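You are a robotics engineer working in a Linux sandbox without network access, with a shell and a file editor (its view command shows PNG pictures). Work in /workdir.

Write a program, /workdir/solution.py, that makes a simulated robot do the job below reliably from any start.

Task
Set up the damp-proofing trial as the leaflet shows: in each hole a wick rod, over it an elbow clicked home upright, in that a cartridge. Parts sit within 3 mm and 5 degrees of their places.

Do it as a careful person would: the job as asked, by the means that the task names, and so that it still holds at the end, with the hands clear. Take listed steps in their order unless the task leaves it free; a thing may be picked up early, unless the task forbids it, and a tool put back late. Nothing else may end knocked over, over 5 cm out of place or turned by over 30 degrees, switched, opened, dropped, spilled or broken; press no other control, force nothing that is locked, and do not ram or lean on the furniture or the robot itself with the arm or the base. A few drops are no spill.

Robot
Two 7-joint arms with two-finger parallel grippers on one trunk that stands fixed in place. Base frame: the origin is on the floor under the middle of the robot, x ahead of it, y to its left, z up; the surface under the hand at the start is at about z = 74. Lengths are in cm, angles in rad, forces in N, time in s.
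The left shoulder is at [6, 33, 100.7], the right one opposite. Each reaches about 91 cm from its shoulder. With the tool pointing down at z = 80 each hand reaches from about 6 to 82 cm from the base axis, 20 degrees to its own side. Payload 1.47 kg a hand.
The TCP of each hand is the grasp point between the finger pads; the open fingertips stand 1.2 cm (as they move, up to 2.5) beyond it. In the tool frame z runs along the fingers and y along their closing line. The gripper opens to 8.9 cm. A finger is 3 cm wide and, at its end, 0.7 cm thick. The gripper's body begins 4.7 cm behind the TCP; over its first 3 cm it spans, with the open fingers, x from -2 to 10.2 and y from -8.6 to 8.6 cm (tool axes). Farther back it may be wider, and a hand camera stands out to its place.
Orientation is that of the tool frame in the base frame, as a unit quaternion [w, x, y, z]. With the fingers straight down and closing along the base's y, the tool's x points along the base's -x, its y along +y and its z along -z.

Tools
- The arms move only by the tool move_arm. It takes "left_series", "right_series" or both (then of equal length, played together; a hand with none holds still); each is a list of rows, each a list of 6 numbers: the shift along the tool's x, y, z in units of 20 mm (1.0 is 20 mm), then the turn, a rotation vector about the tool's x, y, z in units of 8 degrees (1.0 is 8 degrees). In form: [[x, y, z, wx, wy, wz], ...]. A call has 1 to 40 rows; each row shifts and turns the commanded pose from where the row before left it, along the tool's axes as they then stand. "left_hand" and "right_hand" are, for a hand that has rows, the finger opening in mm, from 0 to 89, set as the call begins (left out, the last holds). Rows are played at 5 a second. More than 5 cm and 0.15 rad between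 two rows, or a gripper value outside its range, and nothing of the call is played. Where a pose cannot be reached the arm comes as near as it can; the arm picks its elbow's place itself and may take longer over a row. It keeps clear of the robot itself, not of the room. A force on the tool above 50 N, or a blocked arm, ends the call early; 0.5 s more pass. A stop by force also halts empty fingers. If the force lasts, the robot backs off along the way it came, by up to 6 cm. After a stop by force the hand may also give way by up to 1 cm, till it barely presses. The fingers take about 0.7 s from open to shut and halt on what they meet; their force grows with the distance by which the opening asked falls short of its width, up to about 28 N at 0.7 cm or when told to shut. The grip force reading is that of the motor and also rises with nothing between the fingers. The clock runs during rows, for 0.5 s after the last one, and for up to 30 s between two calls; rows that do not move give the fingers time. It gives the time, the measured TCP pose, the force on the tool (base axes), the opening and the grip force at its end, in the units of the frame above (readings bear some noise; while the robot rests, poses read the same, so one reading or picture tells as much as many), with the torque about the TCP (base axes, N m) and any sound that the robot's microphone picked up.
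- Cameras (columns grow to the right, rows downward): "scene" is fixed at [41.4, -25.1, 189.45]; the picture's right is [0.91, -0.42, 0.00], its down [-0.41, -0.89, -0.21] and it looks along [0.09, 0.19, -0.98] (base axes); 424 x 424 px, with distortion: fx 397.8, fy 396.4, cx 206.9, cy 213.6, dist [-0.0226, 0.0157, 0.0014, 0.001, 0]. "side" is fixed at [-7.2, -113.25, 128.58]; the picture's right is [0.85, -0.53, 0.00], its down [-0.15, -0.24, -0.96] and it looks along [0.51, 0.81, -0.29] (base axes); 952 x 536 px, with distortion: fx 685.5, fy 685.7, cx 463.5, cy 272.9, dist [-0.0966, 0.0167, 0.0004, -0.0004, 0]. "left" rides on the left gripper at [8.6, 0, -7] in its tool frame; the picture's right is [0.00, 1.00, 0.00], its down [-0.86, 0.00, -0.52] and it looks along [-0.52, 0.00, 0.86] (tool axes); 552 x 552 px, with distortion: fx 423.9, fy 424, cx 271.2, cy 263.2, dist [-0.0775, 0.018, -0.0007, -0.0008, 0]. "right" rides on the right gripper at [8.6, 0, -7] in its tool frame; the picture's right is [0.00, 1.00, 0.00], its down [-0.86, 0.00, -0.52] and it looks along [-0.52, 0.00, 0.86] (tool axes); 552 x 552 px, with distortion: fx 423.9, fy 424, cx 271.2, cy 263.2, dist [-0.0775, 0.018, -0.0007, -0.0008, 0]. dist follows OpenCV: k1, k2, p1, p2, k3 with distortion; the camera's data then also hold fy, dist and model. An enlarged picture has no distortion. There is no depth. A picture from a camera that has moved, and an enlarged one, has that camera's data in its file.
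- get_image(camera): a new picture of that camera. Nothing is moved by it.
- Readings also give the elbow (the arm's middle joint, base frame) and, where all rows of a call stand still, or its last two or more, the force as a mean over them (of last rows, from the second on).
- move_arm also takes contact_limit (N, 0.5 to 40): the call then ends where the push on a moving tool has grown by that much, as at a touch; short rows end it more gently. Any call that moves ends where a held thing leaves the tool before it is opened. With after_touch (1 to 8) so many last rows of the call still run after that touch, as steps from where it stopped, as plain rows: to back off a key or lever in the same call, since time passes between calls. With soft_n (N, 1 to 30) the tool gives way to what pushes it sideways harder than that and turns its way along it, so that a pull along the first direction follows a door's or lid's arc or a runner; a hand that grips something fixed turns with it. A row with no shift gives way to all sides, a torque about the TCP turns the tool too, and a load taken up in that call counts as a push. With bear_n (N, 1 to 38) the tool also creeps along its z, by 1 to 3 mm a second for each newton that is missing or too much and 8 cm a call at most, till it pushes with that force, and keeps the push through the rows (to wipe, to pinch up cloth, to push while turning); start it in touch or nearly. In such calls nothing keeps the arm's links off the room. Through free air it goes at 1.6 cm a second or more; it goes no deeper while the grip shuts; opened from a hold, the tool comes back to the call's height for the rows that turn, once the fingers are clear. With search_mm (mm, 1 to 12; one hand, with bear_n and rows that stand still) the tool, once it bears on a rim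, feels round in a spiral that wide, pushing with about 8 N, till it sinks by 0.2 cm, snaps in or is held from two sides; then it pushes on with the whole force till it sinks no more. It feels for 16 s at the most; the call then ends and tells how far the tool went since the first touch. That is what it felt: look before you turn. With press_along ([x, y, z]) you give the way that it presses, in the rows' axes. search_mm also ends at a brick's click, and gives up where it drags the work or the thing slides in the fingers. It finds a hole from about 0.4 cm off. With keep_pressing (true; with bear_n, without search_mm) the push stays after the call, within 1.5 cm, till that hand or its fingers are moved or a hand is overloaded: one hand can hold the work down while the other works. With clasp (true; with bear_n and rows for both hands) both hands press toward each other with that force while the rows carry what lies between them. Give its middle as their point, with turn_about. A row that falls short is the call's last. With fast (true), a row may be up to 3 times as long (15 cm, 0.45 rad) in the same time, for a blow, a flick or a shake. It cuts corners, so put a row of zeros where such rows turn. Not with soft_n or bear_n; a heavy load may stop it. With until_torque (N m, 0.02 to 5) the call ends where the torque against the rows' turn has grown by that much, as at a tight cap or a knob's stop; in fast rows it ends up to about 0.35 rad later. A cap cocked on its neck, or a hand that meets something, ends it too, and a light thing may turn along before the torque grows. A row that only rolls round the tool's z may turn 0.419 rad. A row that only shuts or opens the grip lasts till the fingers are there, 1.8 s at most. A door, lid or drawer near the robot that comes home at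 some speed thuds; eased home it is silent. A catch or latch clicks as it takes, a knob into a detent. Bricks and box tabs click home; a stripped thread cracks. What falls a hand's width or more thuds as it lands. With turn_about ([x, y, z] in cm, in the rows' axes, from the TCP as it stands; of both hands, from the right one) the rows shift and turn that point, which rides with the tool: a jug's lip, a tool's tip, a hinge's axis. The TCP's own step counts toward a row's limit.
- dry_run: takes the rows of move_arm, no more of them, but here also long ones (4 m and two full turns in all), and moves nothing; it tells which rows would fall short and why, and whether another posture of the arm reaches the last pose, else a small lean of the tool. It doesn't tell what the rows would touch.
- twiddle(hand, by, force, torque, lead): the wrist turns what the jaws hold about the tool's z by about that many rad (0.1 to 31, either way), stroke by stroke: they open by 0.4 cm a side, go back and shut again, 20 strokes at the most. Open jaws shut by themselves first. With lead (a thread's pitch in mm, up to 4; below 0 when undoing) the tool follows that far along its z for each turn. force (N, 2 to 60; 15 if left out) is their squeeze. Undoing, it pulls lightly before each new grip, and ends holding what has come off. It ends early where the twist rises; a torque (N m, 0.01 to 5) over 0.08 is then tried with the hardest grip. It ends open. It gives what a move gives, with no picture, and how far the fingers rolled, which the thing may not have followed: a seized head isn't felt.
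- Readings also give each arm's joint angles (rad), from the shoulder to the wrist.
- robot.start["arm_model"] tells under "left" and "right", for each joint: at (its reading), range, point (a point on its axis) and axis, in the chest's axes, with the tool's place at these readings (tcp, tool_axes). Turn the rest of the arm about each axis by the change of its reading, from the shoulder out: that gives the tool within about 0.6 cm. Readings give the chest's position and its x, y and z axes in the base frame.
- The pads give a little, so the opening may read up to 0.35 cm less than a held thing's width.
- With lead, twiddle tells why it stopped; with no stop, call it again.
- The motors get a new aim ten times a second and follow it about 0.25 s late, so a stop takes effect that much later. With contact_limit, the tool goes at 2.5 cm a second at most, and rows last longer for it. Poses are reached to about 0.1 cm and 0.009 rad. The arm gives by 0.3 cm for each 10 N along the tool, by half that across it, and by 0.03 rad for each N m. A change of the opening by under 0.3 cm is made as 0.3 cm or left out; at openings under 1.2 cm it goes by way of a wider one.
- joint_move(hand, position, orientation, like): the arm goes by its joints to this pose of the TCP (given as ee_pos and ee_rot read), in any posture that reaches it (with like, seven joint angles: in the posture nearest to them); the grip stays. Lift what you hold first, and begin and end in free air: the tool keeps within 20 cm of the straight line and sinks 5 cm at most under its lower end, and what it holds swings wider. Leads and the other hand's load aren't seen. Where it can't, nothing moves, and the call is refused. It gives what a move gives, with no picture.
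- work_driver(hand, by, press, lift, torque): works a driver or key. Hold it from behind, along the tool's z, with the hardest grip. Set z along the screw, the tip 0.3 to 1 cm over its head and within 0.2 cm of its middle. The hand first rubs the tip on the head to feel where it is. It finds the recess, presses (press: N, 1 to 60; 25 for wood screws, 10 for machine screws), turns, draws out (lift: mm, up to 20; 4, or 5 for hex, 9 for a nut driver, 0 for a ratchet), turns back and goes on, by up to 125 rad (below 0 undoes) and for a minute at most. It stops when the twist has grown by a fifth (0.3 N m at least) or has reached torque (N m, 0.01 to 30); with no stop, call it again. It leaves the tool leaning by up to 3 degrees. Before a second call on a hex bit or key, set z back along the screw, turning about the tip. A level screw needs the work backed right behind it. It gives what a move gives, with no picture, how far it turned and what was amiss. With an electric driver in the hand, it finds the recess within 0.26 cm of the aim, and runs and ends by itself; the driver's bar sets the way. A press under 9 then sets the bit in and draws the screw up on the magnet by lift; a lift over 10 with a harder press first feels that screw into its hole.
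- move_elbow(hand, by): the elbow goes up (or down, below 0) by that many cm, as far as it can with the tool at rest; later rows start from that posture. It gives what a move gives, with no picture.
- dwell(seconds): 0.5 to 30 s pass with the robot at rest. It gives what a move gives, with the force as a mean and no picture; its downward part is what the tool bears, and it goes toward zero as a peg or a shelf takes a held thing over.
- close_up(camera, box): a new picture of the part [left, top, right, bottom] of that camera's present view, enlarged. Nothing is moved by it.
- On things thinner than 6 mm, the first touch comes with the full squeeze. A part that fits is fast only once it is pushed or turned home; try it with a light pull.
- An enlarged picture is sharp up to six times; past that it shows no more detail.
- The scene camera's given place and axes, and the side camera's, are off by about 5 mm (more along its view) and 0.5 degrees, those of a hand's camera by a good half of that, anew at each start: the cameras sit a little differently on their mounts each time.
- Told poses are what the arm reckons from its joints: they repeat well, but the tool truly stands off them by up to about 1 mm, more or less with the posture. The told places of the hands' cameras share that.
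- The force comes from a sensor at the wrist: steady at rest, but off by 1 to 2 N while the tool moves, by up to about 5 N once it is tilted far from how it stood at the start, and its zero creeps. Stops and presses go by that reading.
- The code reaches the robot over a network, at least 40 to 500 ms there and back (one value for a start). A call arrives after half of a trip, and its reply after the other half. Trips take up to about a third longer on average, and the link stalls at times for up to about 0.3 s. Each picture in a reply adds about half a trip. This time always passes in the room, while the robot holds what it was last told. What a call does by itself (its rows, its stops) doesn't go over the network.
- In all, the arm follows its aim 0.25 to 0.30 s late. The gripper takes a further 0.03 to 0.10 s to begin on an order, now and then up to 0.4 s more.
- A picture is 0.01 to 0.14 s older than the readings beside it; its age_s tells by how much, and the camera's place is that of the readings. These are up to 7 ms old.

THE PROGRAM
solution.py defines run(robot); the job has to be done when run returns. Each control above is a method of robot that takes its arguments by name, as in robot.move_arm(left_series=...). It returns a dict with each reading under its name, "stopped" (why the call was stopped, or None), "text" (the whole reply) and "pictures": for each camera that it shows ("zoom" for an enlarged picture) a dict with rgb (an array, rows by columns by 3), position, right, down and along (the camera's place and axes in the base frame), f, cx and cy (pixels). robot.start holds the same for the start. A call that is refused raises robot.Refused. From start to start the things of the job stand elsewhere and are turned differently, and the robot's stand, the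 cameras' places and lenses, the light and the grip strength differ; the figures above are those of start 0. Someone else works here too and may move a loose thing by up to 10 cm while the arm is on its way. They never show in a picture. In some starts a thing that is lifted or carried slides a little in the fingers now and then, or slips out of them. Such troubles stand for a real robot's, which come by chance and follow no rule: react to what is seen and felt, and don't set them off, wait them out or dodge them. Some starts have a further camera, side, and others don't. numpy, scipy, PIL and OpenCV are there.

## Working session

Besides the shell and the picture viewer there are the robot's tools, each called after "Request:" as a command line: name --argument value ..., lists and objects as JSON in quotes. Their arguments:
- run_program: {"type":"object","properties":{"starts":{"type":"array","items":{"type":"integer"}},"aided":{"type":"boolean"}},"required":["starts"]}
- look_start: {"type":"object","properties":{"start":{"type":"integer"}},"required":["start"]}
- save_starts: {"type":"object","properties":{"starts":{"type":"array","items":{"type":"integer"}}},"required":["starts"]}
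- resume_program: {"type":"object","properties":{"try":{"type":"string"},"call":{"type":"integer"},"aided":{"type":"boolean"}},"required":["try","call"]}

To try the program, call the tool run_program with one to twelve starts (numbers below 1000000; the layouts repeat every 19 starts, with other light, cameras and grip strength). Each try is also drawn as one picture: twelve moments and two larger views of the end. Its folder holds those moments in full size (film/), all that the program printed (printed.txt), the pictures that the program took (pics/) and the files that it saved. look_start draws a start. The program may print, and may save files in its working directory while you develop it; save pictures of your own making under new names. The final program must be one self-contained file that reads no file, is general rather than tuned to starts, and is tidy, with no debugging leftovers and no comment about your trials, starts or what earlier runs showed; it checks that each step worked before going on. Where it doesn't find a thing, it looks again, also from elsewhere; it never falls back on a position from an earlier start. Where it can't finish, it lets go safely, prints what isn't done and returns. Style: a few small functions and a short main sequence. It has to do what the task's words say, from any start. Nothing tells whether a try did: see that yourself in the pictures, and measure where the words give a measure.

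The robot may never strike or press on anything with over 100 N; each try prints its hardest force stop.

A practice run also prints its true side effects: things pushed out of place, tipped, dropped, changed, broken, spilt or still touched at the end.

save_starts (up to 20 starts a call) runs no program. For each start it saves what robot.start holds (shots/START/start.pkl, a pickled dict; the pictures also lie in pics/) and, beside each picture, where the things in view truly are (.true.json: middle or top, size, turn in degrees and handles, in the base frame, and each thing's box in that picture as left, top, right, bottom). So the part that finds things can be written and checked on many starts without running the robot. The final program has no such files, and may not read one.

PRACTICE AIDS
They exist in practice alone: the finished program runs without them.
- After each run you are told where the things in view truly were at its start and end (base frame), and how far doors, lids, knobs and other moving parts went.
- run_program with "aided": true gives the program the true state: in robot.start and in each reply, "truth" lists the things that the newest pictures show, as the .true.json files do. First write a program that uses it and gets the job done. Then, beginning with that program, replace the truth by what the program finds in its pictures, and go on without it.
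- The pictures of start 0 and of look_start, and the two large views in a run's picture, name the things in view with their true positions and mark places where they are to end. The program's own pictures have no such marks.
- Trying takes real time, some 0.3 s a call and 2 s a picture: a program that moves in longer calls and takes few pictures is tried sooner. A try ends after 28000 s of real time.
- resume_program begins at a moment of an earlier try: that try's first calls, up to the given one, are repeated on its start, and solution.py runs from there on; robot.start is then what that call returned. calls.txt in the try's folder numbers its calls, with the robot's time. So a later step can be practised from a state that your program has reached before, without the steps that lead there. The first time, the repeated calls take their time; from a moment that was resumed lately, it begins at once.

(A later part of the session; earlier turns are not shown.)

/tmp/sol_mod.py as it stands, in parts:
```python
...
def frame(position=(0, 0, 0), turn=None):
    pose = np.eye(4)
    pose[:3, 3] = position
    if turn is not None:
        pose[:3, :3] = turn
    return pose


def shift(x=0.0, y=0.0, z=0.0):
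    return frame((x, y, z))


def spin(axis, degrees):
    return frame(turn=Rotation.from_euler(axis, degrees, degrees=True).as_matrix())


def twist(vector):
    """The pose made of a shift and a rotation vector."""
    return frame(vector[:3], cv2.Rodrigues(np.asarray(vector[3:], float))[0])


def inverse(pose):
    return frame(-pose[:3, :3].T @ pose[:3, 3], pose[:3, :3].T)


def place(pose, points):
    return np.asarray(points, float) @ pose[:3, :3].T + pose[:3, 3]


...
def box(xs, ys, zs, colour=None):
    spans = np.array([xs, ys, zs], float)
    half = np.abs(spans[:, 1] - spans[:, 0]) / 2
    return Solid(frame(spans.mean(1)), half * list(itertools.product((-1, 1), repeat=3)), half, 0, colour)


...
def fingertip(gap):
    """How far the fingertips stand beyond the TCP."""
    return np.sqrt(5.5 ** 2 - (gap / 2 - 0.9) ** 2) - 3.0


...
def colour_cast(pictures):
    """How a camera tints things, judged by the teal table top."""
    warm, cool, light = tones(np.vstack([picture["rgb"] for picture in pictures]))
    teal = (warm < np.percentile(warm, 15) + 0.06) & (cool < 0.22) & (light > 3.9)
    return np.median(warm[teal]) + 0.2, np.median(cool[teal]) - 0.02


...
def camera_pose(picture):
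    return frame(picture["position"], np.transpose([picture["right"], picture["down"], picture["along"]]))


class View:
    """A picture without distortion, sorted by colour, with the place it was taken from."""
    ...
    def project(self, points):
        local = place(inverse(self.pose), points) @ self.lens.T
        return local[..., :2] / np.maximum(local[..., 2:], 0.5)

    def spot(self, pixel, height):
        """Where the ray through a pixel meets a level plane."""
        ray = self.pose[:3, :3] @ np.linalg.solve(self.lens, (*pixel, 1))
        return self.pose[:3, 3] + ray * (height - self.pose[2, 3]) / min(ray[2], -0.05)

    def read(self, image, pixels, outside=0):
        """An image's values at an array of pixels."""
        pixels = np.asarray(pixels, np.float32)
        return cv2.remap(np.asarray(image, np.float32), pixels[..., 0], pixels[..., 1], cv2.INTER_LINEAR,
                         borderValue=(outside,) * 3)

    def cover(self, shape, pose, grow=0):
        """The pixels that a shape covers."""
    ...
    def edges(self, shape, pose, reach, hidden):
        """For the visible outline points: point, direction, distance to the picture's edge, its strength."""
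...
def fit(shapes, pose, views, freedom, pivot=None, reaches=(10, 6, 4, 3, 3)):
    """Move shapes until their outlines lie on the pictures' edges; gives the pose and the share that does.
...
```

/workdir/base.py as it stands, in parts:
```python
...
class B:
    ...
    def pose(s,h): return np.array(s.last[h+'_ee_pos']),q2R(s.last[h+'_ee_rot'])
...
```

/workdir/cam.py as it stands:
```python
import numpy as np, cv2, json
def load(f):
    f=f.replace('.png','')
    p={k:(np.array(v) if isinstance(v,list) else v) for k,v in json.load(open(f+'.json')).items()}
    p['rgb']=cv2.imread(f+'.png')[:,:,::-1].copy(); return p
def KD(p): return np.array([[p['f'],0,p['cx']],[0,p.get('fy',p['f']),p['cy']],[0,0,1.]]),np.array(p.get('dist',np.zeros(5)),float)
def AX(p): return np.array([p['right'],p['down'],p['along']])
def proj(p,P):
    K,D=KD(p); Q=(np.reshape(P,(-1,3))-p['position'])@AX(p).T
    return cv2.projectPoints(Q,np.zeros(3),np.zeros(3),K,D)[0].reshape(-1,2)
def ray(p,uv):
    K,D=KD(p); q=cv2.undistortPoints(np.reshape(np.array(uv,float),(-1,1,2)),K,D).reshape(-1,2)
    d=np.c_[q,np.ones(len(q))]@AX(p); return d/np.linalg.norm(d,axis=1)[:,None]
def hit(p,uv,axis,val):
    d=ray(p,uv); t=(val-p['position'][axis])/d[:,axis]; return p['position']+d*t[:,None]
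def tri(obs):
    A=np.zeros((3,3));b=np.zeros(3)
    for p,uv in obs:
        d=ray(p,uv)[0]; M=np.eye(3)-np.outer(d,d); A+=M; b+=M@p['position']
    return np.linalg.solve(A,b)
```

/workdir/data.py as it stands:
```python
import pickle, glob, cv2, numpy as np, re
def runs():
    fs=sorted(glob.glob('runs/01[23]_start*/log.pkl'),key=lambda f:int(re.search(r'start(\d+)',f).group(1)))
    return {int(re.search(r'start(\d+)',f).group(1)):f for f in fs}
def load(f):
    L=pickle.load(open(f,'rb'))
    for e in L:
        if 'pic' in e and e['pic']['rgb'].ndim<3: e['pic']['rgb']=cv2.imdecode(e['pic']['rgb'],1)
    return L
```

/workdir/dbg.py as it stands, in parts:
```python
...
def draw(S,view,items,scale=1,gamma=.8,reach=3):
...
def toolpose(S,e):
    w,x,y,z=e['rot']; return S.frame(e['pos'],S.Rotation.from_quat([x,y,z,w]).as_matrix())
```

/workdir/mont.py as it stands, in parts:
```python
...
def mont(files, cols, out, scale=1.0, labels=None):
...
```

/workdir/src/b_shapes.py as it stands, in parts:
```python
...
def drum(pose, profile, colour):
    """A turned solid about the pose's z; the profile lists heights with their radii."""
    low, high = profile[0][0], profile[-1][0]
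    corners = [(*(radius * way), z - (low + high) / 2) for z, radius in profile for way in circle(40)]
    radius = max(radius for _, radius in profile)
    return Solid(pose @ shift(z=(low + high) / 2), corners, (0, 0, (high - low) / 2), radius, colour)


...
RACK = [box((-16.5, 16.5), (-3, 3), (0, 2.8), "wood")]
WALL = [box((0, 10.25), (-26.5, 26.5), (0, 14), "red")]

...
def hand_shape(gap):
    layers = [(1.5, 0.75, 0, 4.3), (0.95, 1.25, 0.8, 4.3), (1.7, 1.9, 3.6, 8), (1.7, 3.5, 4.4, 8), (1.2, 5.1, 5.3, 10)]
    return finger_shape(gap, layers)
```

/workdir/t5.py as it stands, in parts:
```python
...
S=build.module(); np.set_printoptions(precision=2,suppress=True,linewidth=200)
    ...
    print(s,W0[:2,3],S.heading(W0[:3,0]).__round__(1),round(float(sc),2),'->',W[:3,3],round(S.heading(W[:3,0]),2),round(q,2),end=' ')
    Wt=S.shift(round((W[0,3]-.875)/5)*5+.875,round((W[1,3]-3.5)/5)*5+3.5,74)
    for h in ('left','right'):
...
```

View /workdir/v/a.png

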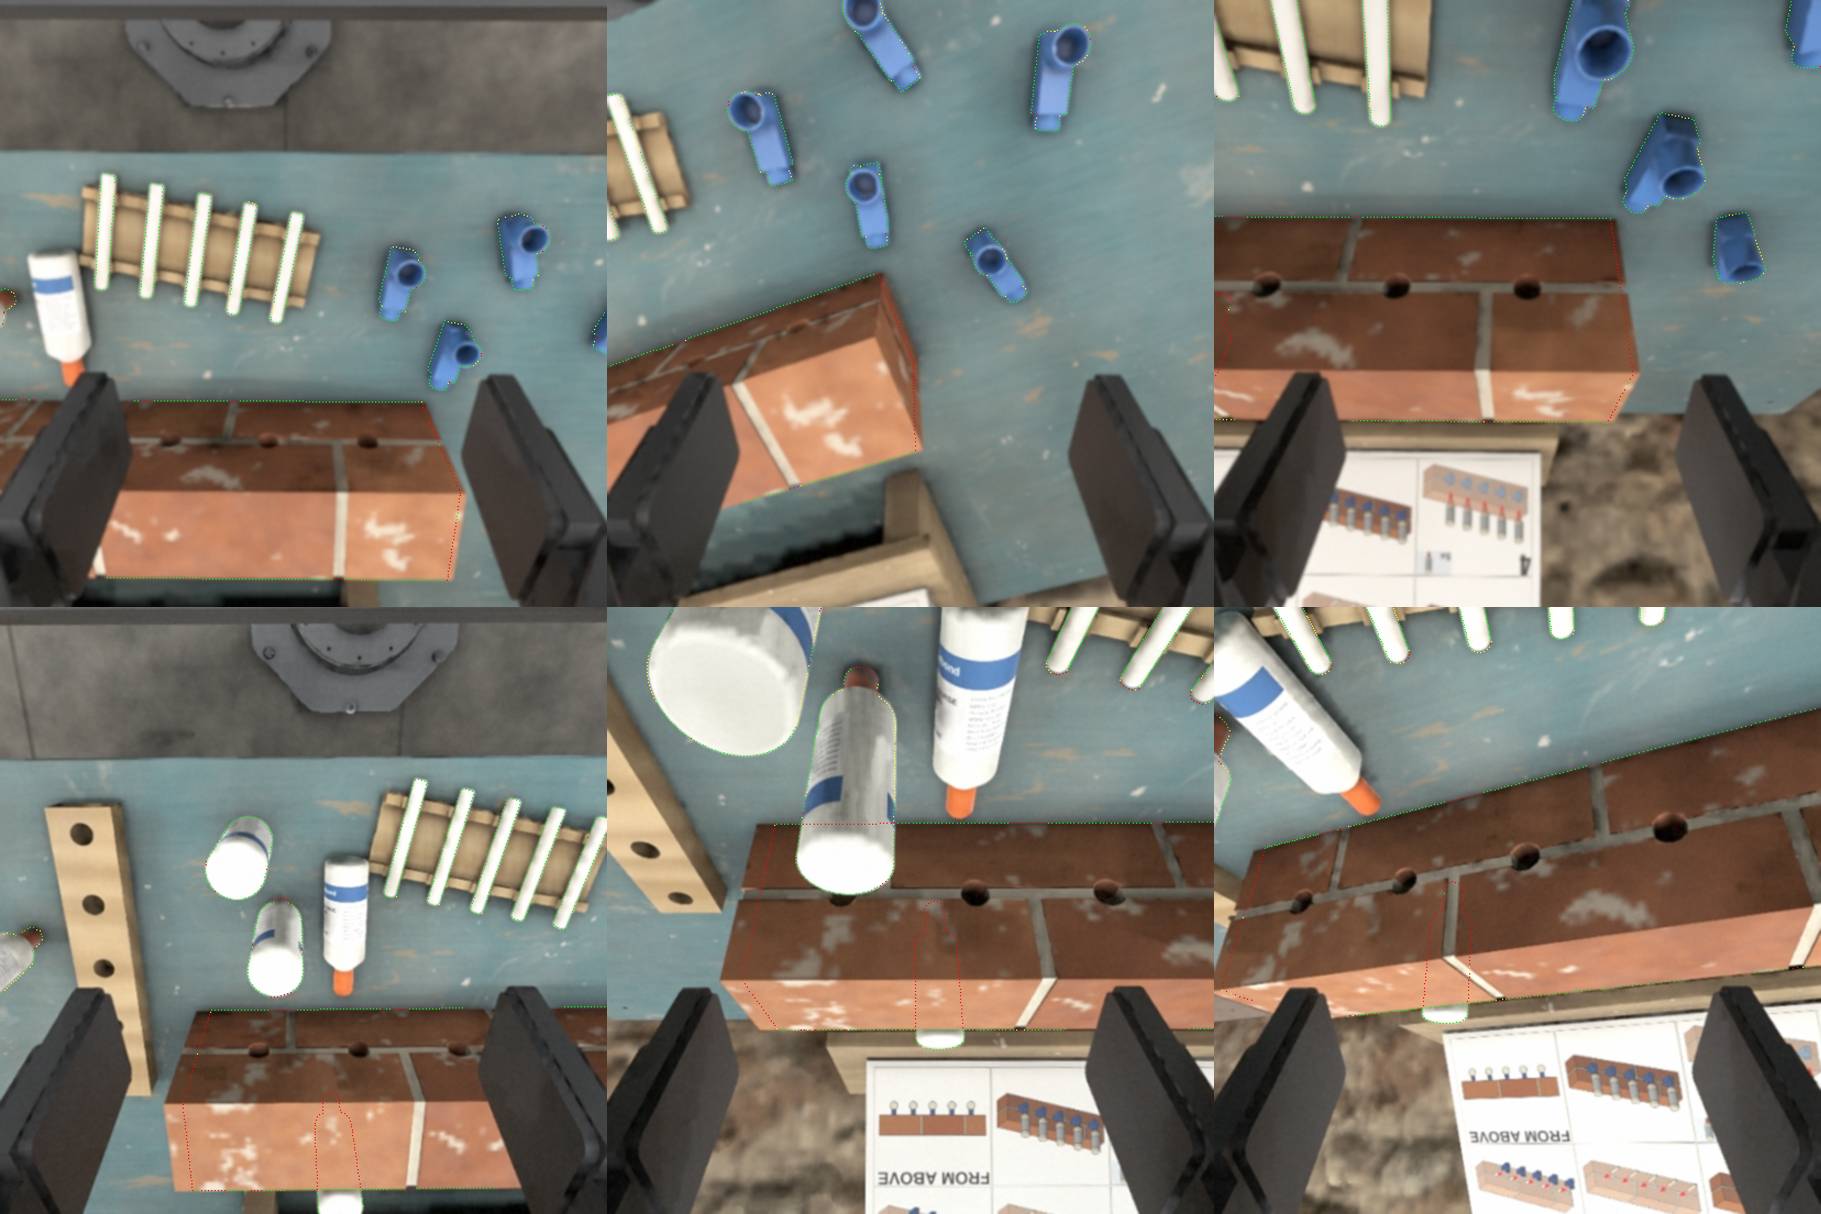

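```bash
cd /workdir && sed -i 's/(-26.5, 26.5)/(-27.62, 27.62)/' src/b_shapes.py && sed -i 's/round((W\[1,3\]-3.5)\/5)\*5+3.5/round((W[1,3]-3.0)\/5)*5+3.0/' t5.py && python3 t5.py | cut -c1-70 && cat > t6.py <<'EOF'
from t5 import *
cal=pickle.load(open('v/cal.pkl','rb'))
HOLE=[S.drum(S.shift(0.09,0,0.07)@S.spin('y',90-4.5),[(0,1.09),(0.01,1.09)],'dark')]
allres=[]
for s,f in data.runs().items():
    L=data.load(f); Wt=cal[s,'wall']; V=[]
    for h in ('left','right'):
        E=[e for e in L if e['hand']==h]; cast=S.colour_cast([e['pic'] for e in E[:2]])
        for e in E:
            e['v']=v=S.View(e['pic'],S.camera_pose(e['pic'])@S.twist(cal[s,h]),cast); v.hidden=v.cover(S.hand_shape(e['gap']),dbg.toolpose(S,e),14)
            if e['tag']=='wall': V.append((v,v.hidden|(v.colours['pale']>.7)))
    r=[]
    for k in range(5):
        P,q=S.fit([HOLE],Wt@S.shift(0,.5+9.5*(k-2),7),V,(.01,1,1,.01,.01,.01)); r.append(np.r_[(S.inverse(Wt)@P)[1:3,3],q])
    print(s,np.array(r).T.round(2).tolist())
    if s==33: mont.mont([dbg.draw(S,v,[(HOLE,Wt@S.shift(0,y,z)) for y,z,_ in r]+[(S.WALL,Wt)],2)[200:800] for v,_ in V],2,'v/a.png',.85)
EOF
python3 t6.py
```

```text
19 [60.88  5.  ] 0.0 0.85 -> [60.29  3.04 73.99] 0.01 0.55 left [-0.05
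20 [50.88 13.  ] 0.0 0.87 -> [51.   13.04 74.  ] 0.26 0.65 left [ 0.12
21 [55.88  4.  ] 0.0 0.88 -> [56.    3.11 74.01] 0.15 0.7 left [ 0.16 
22 [60.88 14.  ] 0.0 0.83 -> [60.89 13.05 74.  ] -0.47 0.63 left [-0.0
25 [50.88  2.  ] 0.0 0.88 -> [50.84  2.99 73.99] -0.11 0.66 left [0.11
26 [50.88  2.  ] 0.0 0.86 -> [50.34  2.7  73.99] 0.26 0.66 left [0.23 
27 [55.88 -3.  ] 0.0 0.84 -> [55.51 -2.04 73.99] 0.4 0.67 left [-0.06 
29 [60.88 18.  ] 0.0 0.82 -> [60.73 18.34 73.99] -0.02 0.73 left [-0.3
30 [45.88  0.  ] 0.0 0.86 -> [45.96 -1.95 74.  ] 1.11 0.48 left [-0.19
31 [50.88 13.  ] 0.0 0.87 -> [50.91 12.7  74.  ] 0.48 0.52 left [ 0.12
33 [55.88 -3.  ] 0.0 0.87 -> [56.06 -1.82 74.  ] -0.33 0.65 left [ 0.2
36 [60.88  9.  ] 0.0 0.84 -> [61.16  8.23 74.  ] -0.85 0.53 left [0.11
37 [55.88 -2.  ] 0.0 0.88 -> [56.16 -1.86 73.99] 0.63 0.54 left [-0.16
[ 0.04  0.06 -0.01 -0.   -0.04 -0.06] [0.17 0.2  0.36 0.18 0.16 0.15]
19 [[-19.96, -9.99, 0.03, 9.97, 19.98], [7.02, 7.01, 7.0, 7.0, 7.02], [0.98, 0.76, 0.93, 0.99, 0.96]]
20 [[-18.31, -10.03, -0.04, 9.94, 19.9], [7.48, 7.13, 7.09, 7.06, 7.08], [0.08, 0.86, 0.93, 0.9, 0.96]]
21 [[-19.91, -9.94, 0.04, 10.01, 19.91], [7.01, 7.0, 7.01, 7.04, 7.0], [0.97, 0.95, 0.99, 0.99, 0.91]]
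22 [[-19.05, -10.03, -0.05, 9.88, 19.94], [7.14, 7.04, 7.06, 7.06, 7.05], [0.28, 0.71, 0.77, 0.98, 0.95]]
25 [[-18.4, -9.97, 0.01, 10.02, 19.96], [6.41, 7.04, 7.05, 7.07, 7.04], [0.22, 0.97, 0.93, 0.92, 0.92]]
26 [[-19.2, -9.94, 0.03, 10.01, 19.98], [6.4, 7.0, 7.01, 7.05, 7.05], [0.22, 0.92, 0.93, 0.99, 0.98]]
27 [[-19.0, -10.06, -0.0, 9.95, 19.94], [6.68, 7.02, 7.11, 7.07, 7.07], [0.29, 0.83, 0.92, 0.86, 0.94]]
29 [[-19.97, -10.04, -0.02, 9.99, 19.97], [7.06, 7.03, 7.06, 7.01, 7.01], [0.93, 0.93, 0.85, 0.71, 1.0]]
30 [[-19.24, -9.87, -0.01, 10.06, 20.01], [7.24, 7.05, 7.02, 7.0, 7.0], [0.45, 0.84, 0.94, 0.91, 0.88]]
31 [[-18.96, -10.08, -0.07, 9.93, 19.92], [6.8, 7.04, 7.05, 7.01, 7.01], [0.23, 0.87, 0.91, 0.92, 0.96]]
33 [[-18.7, -8.5, -0.01, 9.96, 19.94], [6.7, 7.6, 7.05, 7.04, 7.07], [0.18, 0.18, 0.99, 0.92, 0.92]]
36 [[-19.87, -9.98, -0.0, 9.99, 20.01], [7.16, 7.01, 7.02, 7.01, 7.0], [0.74, 0.79, 0.98, 0.97, 0.93]]
37 [[-19.89, -9.94, 0.01, 10.0, 19.99], [7.13, 7.11, 7.11, 7.08, 7.07], [0.93, 0.93, 0.94, 0.92, 0.95]]
```

View /workdir/v/a.png

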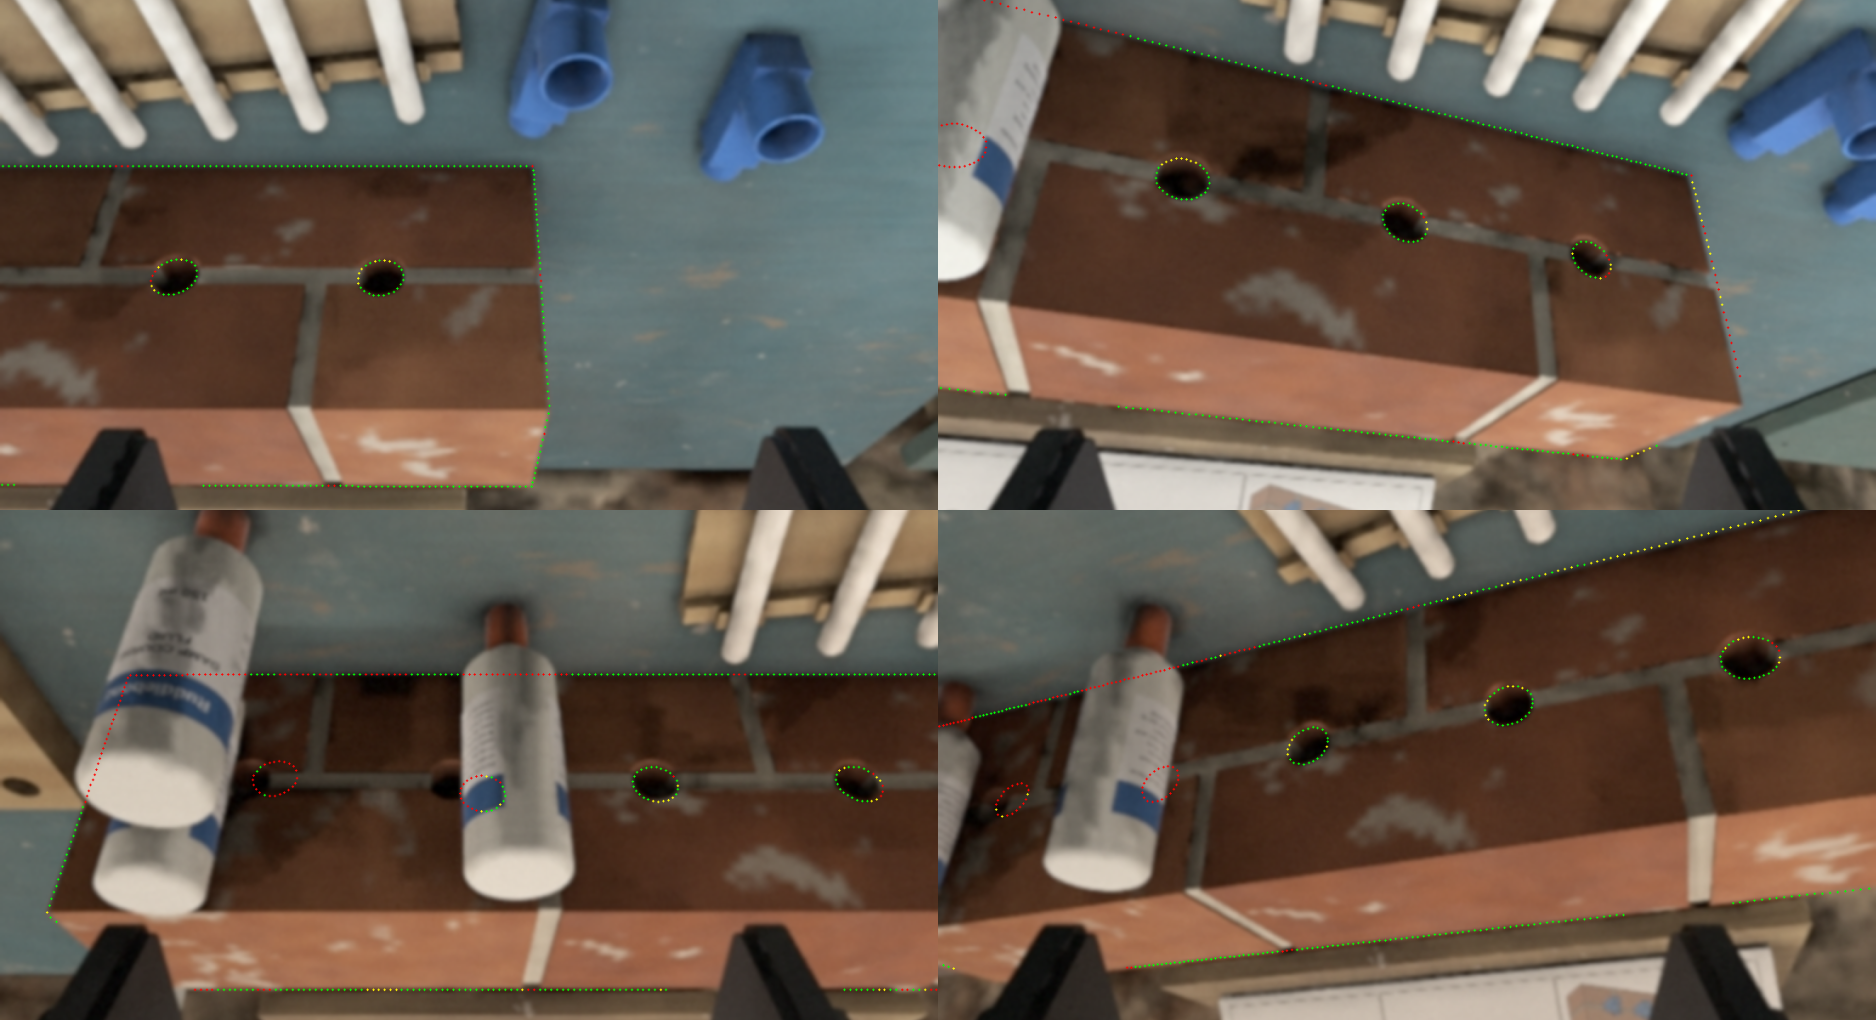

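```bash
cd /workdir
cat > t7.py <<'EOF'
from t5 import *
from scipy.optimize import least_squares
cal=pickle.load(open('v/cal.pkl','rb'))
sets=[]
for s,f in data.runs().items():
    L=data.load(f)
    for h in ('left','right'):
        E=[e for e in L if e['hand']==h]; cast=S.colour_cast([e['pic'] for e in E[:2]])
        p=dict(E[0]['pic']); p['rgb']=np.max([e['pic']['rgb'] for e in E[:3]],0)
        mount=S.inverse(dbg.toolpose(S,E[0]))@S.camera_pose(E[0]['pic'])
        v=S.View(p,mount,cast); v.hidden[480:]=True
        sets.append((s,h,v,mount,np.mean([e['gap'] for e in E])))
print(sets[0][3],sets[5][3])
def model(gap,a):
    tip=S.fingertip(gap); out=[]
    for side in (-1,1):
        out+=[S.box((-a[0],a[0]),(side*(gap/2+a[1]),side*(gap/2+a[2])),(tip-4.3,tip+a[3]),'dark'),
              S.box((-a[4],a[4]),(side*(gap/2+a[5]),side*(gap/2+a[1])),(tip-4.2,tip+a[6]),'dark'),
              S.box((-.95,.95),(side*(gap/2+.5),side*(gap/2+a[7])),(tip-4.3,tip-.85),'dark')]
    return out
a=np.array([1.5,.2,.7,0,1.4,0,-.1,1.2])
def run(a,show=False):
    D=[];Q=[];ims=[]
    for s,h,v,mount,gap in sets:
        v.pose=mount; sh=model(gap,a)
        P,q=S.fit([sh],np.eye(4),[(v,v.hidden)],(.2,.2,.4,.17,.17,.17),pivot=mount,reaches=(24,14,8,5,3,3))
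        est=S.inverse(P)@mount; true=mount@S.twist(cal[s,h])
        d=true@S.inverse(est); D.append(np.r_[d[:3,3],S.Rotation.from_matrix(d[:3,:3]).as_rotvec(degrees=True)]); Q.append(q)
        if show and len(ims)<4:
            im=dbg.draw(S,v,[(sh,P)],4,.5); ims.append(np.hstack([im[1250:2000,:560],im[1250:2000,-620:]]))
    if show: mont.mont(ims,2,'v/a.png',.8)
    return np.array(D),np.array(Q)
if __name__=='__main__':
  D,Q=run(a,True); print(D.mean(0),D.std(0),Q)
EOF
python3 t7.py
```

```text
[[-0.   -0.86 -0.52  8.58]
 [ 1.   -0.   -0.   -0.  ]
 [ 0.   -0.52  0.86 -6.89]
 [ 0.    0.    0.    1.  ]] [[ 0.   -0.86 -0.52  8.65]
 [ 1.    0.    0.    0.05]
 [ 0.   -0.52  0.86 -7.05]
 [ 0.    0.    0.    1.  ]]
[ 0.08  0.03 -0.04  0.06 -0.01 -0.03] [0.07 0.06 0.06 0.12 0.16 0.12] [0.7  0.57 0.66 0.76 0.74 0.67 0.67 0.73 0.69 0.64 0.74 0.71 0.65 0.75 0.66 0.68 0.69 0.76 0.65 0.74 0.71 0.82 0.73 0.77 0.61 0.6 ]
```

View /workdir/v/a.png

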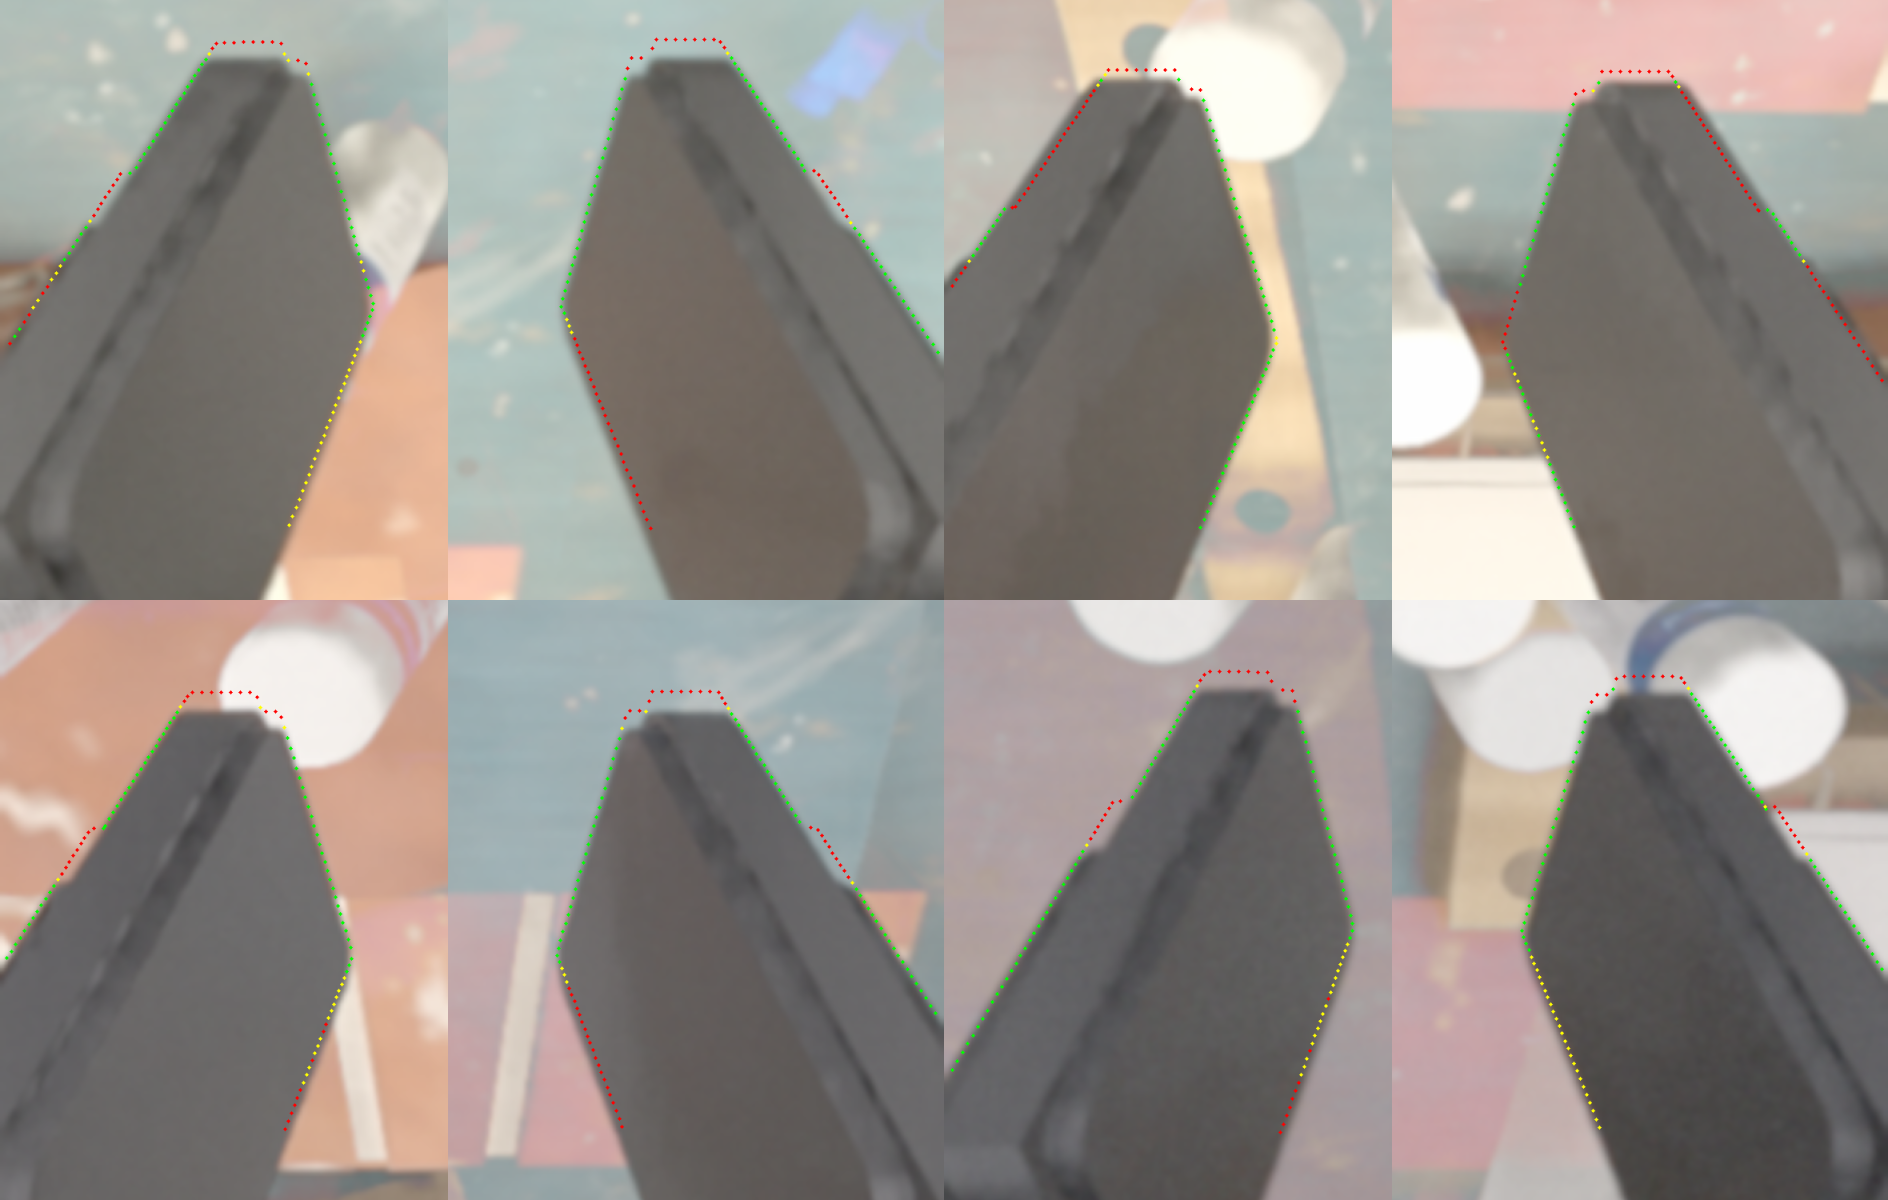

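```bash
cd /workdir && cat > t8.py <<'EOF'
from t7 import *
def model(gap,a):
    tip=S.fingertip(gap); out=[]
    for side in (-1,1):
        out+=[S.box((-a[0],a[0]),(side*(gap/2+a[1]),side*(gap/2+a[2])),(tip-4.3,tip+a[3]),'dark'),
              S.box((-a[4],a[4]),(side*(gap/2+a[5]),side*(gap/2+a[1])),(tip-4.2,tip+a[6]),'dark'),
              S.box((-.95,.95),(side*(gap/2+.5),side*(gap/2+a[7])),(tip-4.3,tip+a[8]),'dark')]
    return out
import t7; t7.model=model
def sd(v,sh,uv):
    d=[]
    for so in sh:
        h=cv2.convexHull(v.project(so.corners).astype(np.float32))[:,0].astype(float); e=np.roll(h,-1,0)-h; n=e[:,::-1]*(1,-1)/np.linalg.norm(e,axis=1)[:,None]
        d.append(((uv[:,None]-h)*n).sum(2).max(1))
    return np.min(d,0)
a=np.array([1.5,.2,.7,-.1,1.4,0,-.2,1.2,-1.2]); a0=a.copy()
for it in range(4):
    obs=[];X=[]
    for s,h,v,mount,gap in sets:
        v.pose=mount; sh=model(gap,a)
        P,q=S.fit([sh],np.eye(4),[(v,v.hidden)],(.2,.2,.4,.17,.17,.17),pivot=mount,reaches=(24,14,8,5,3,3))
        v.pose=S.inverse(P)@mount; p,n,o,st=v.edges(sh,np.eye(4),6,v.hidden); uv=(v.project(p)+n*o)[st[:,0]>.4]
        obs.append(uv); X.append(v.pose.copy())
    D=[(m@S.twist(cal[s,h]))@S.inverse(x) for (s,h,v,m,g),x in zip(sets,X)]; mean=np.mean([d[:3,3] for d in D],0)*(1,0,1)
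    def res(b):
        r=[]
        for (s,h,v,mount,gap),uv,x in zip(sets,obs,X):
            v.pose=S.frame(mean)@x; r.append(sd(v,model(gap,b),uv))
        return np.r_[np.concatenate(r),(b-a0)*20]
    r=least_squares(res,a,loss='soft_l1',f_scale=.7,diff_step=None,max_nfev=8); a=r.x; print(a.round(3).tolist(),mean,np.median(np.abs(r.fun)))
D,Q=t7.run(a,True); print(D.mean(0),D.std(0),np.abs(D).max(0),Q)
EOF
python3 t8.py | tail -7
```

```text
 [ 0.   -0.52  0.86 -7.05]
 [ 0.    0.    0.    1.  ]]
[1.501, 0.194, 0.763, -0.102, 1.409, -0.01, -0.191, 1.27, -1.198] [0.08 0.   0.06] 0.4447994665918973
[1.497, 0.167, 0.761, -0.106, 1.41, -0.015, -0.182, 1.269, -1.2] [-0.01  0.    0.03] 0.2693564195320777
[1.494, 0.166, 0.763, -0.107, 1.411, -0.018, -0.18, 1.267, -1.201] [-0.    0.    0.01] 0.22607972329334025
[1.491, 0.165, 0.767, -0.114, 1.404, -0.019, -0.18, 1.267, -1.203] [-0.  0.  0.] 0.2210075796985258
[-0.    0.03  0.    0.04 -0.   -0.01] [0.07 0.06 0.06 0.12 0.16 0.12] [0.19 0.22 0.12 0.34 0.46 0.34] [0.96 0.91 0.97 0.98 0.98 0.94 0.93 0.95 0.98 0.98 0.98 0.95 0.98 0.9  0.96 0.98 0.99 0.97 0.97 0.98 0.98 0.94 0.99 0.97 0.96 0.91]
```

```bash
cd /workdir && cat > t9.py <<'EOF'
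from t5 import *
cal=pickle.load(open('v/cal.pkl','rb')); R=data.runs(); ims=[]
SH=eval(open('v/sh.txt').read())
for s,k in ((30,2),(30,7),(30,9),(29,7),(20,7),(30,3)):
    e=data.load(R[s])[k]; v=S.View(e['pic'],S.camera_pose(e['pic'])@S.twist(cal[s,e['hand']]),(0,0))
    im=dbg.draw(S,v,[])
    for b in SH:
        uv=v.project(S.place(cal[s,'wall'],S.box(*b).corners)).round().astype(int)
        for i,j in itertools.combinations(range(8),2):
            if bin(i^j).count('1')==1: cv2.line(im,tuple(uv[i]),tuple(uv[j]),(0,255,255),1)
    ims.append(im)
mont.mont(ims,3,'v/a.png',1)
EOF
echo "[((19,36),(-17,17),(0,9))]" > v/sh.txt; python3 t9.py
```

```text
(no output)
```

View /workdir/v/a.png

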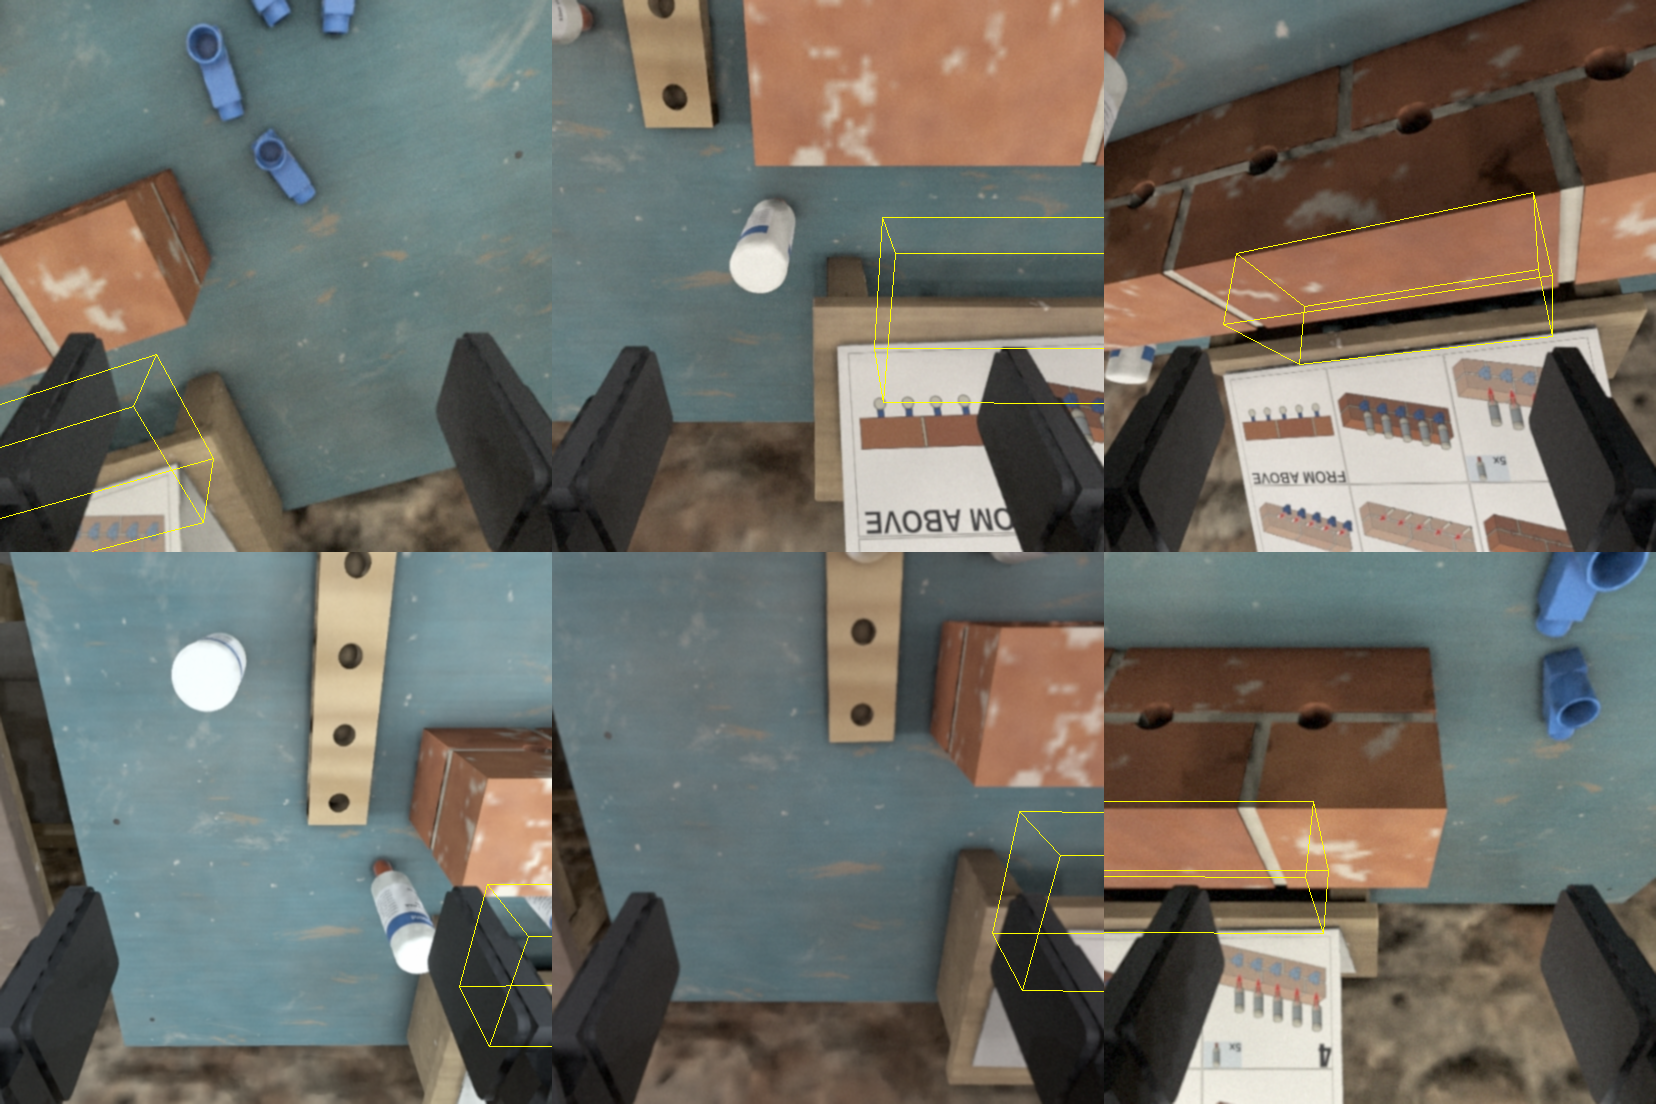

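```bash
cd /workdir && cat > t10.py <<'EOF'
from t5 import *
cal=pickle.load(open('v/cal.pkl','rb')); R=data.runs()
def V(s,k):
    e=data.load(R[s])[k]; return S.View(e['pic'],S.inverse(cal[s,'wall'])@S.camera_pose(e['pic'])@S.twist(cal[s,e['hand']]),(0,0))
def tri(obs):
    A=np.zeros((3,3));b=np.zeros(3)
    for v,uv in obs:
        d=v.pose[:3,:3]@np.linalg.solve(v.lens,(*uv,1)); d/=np.linalg.norm(d); M=np.eye(3)-np.outer(d,d); A+=M; b+=M@v.pose[:3,3]
    return np.linalg.solve(A,b)
a,b,c,d,e=V(30,7),V(30,9),V(30,2),V(30,3),V(20,7)
print('leg',a.spot((276,257),0),c.spot((220,373),0),e.spot((408,298),0),'table back',a.spot((100,421),0),e.spot((123,449),0))
print('top right',tri([(a,(262,306)),(b,(108,361))]),'left',tri([(d,(274,369)),(b,(543,310))]),'leaf',tri([(a,(286,348)),(b,(120,377))]))
import cam
sd=cam.load('start0/pics/000_side'); sc=cam.load('start0/pics/000_scene')
print(cam.hit(sd,(664,153),1,3-20)-(60.875,3,74))
EOF
python3 t10.py
```

```text
leg [ 23.68 -22.64   0.  ] [24.06 22.95  0.  ] [ 23.88 -22.75   0.  ] table back [ 48.33 -46.39   0.  ] [ 48.44 -59.08   0.  ]
top right [ 24.26 -23.35  10.59] left [22.9  24.08 11.89] leaf [ 26.35 -21.81  12.65]
[[ 41.31 -20.    38.39]]
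```

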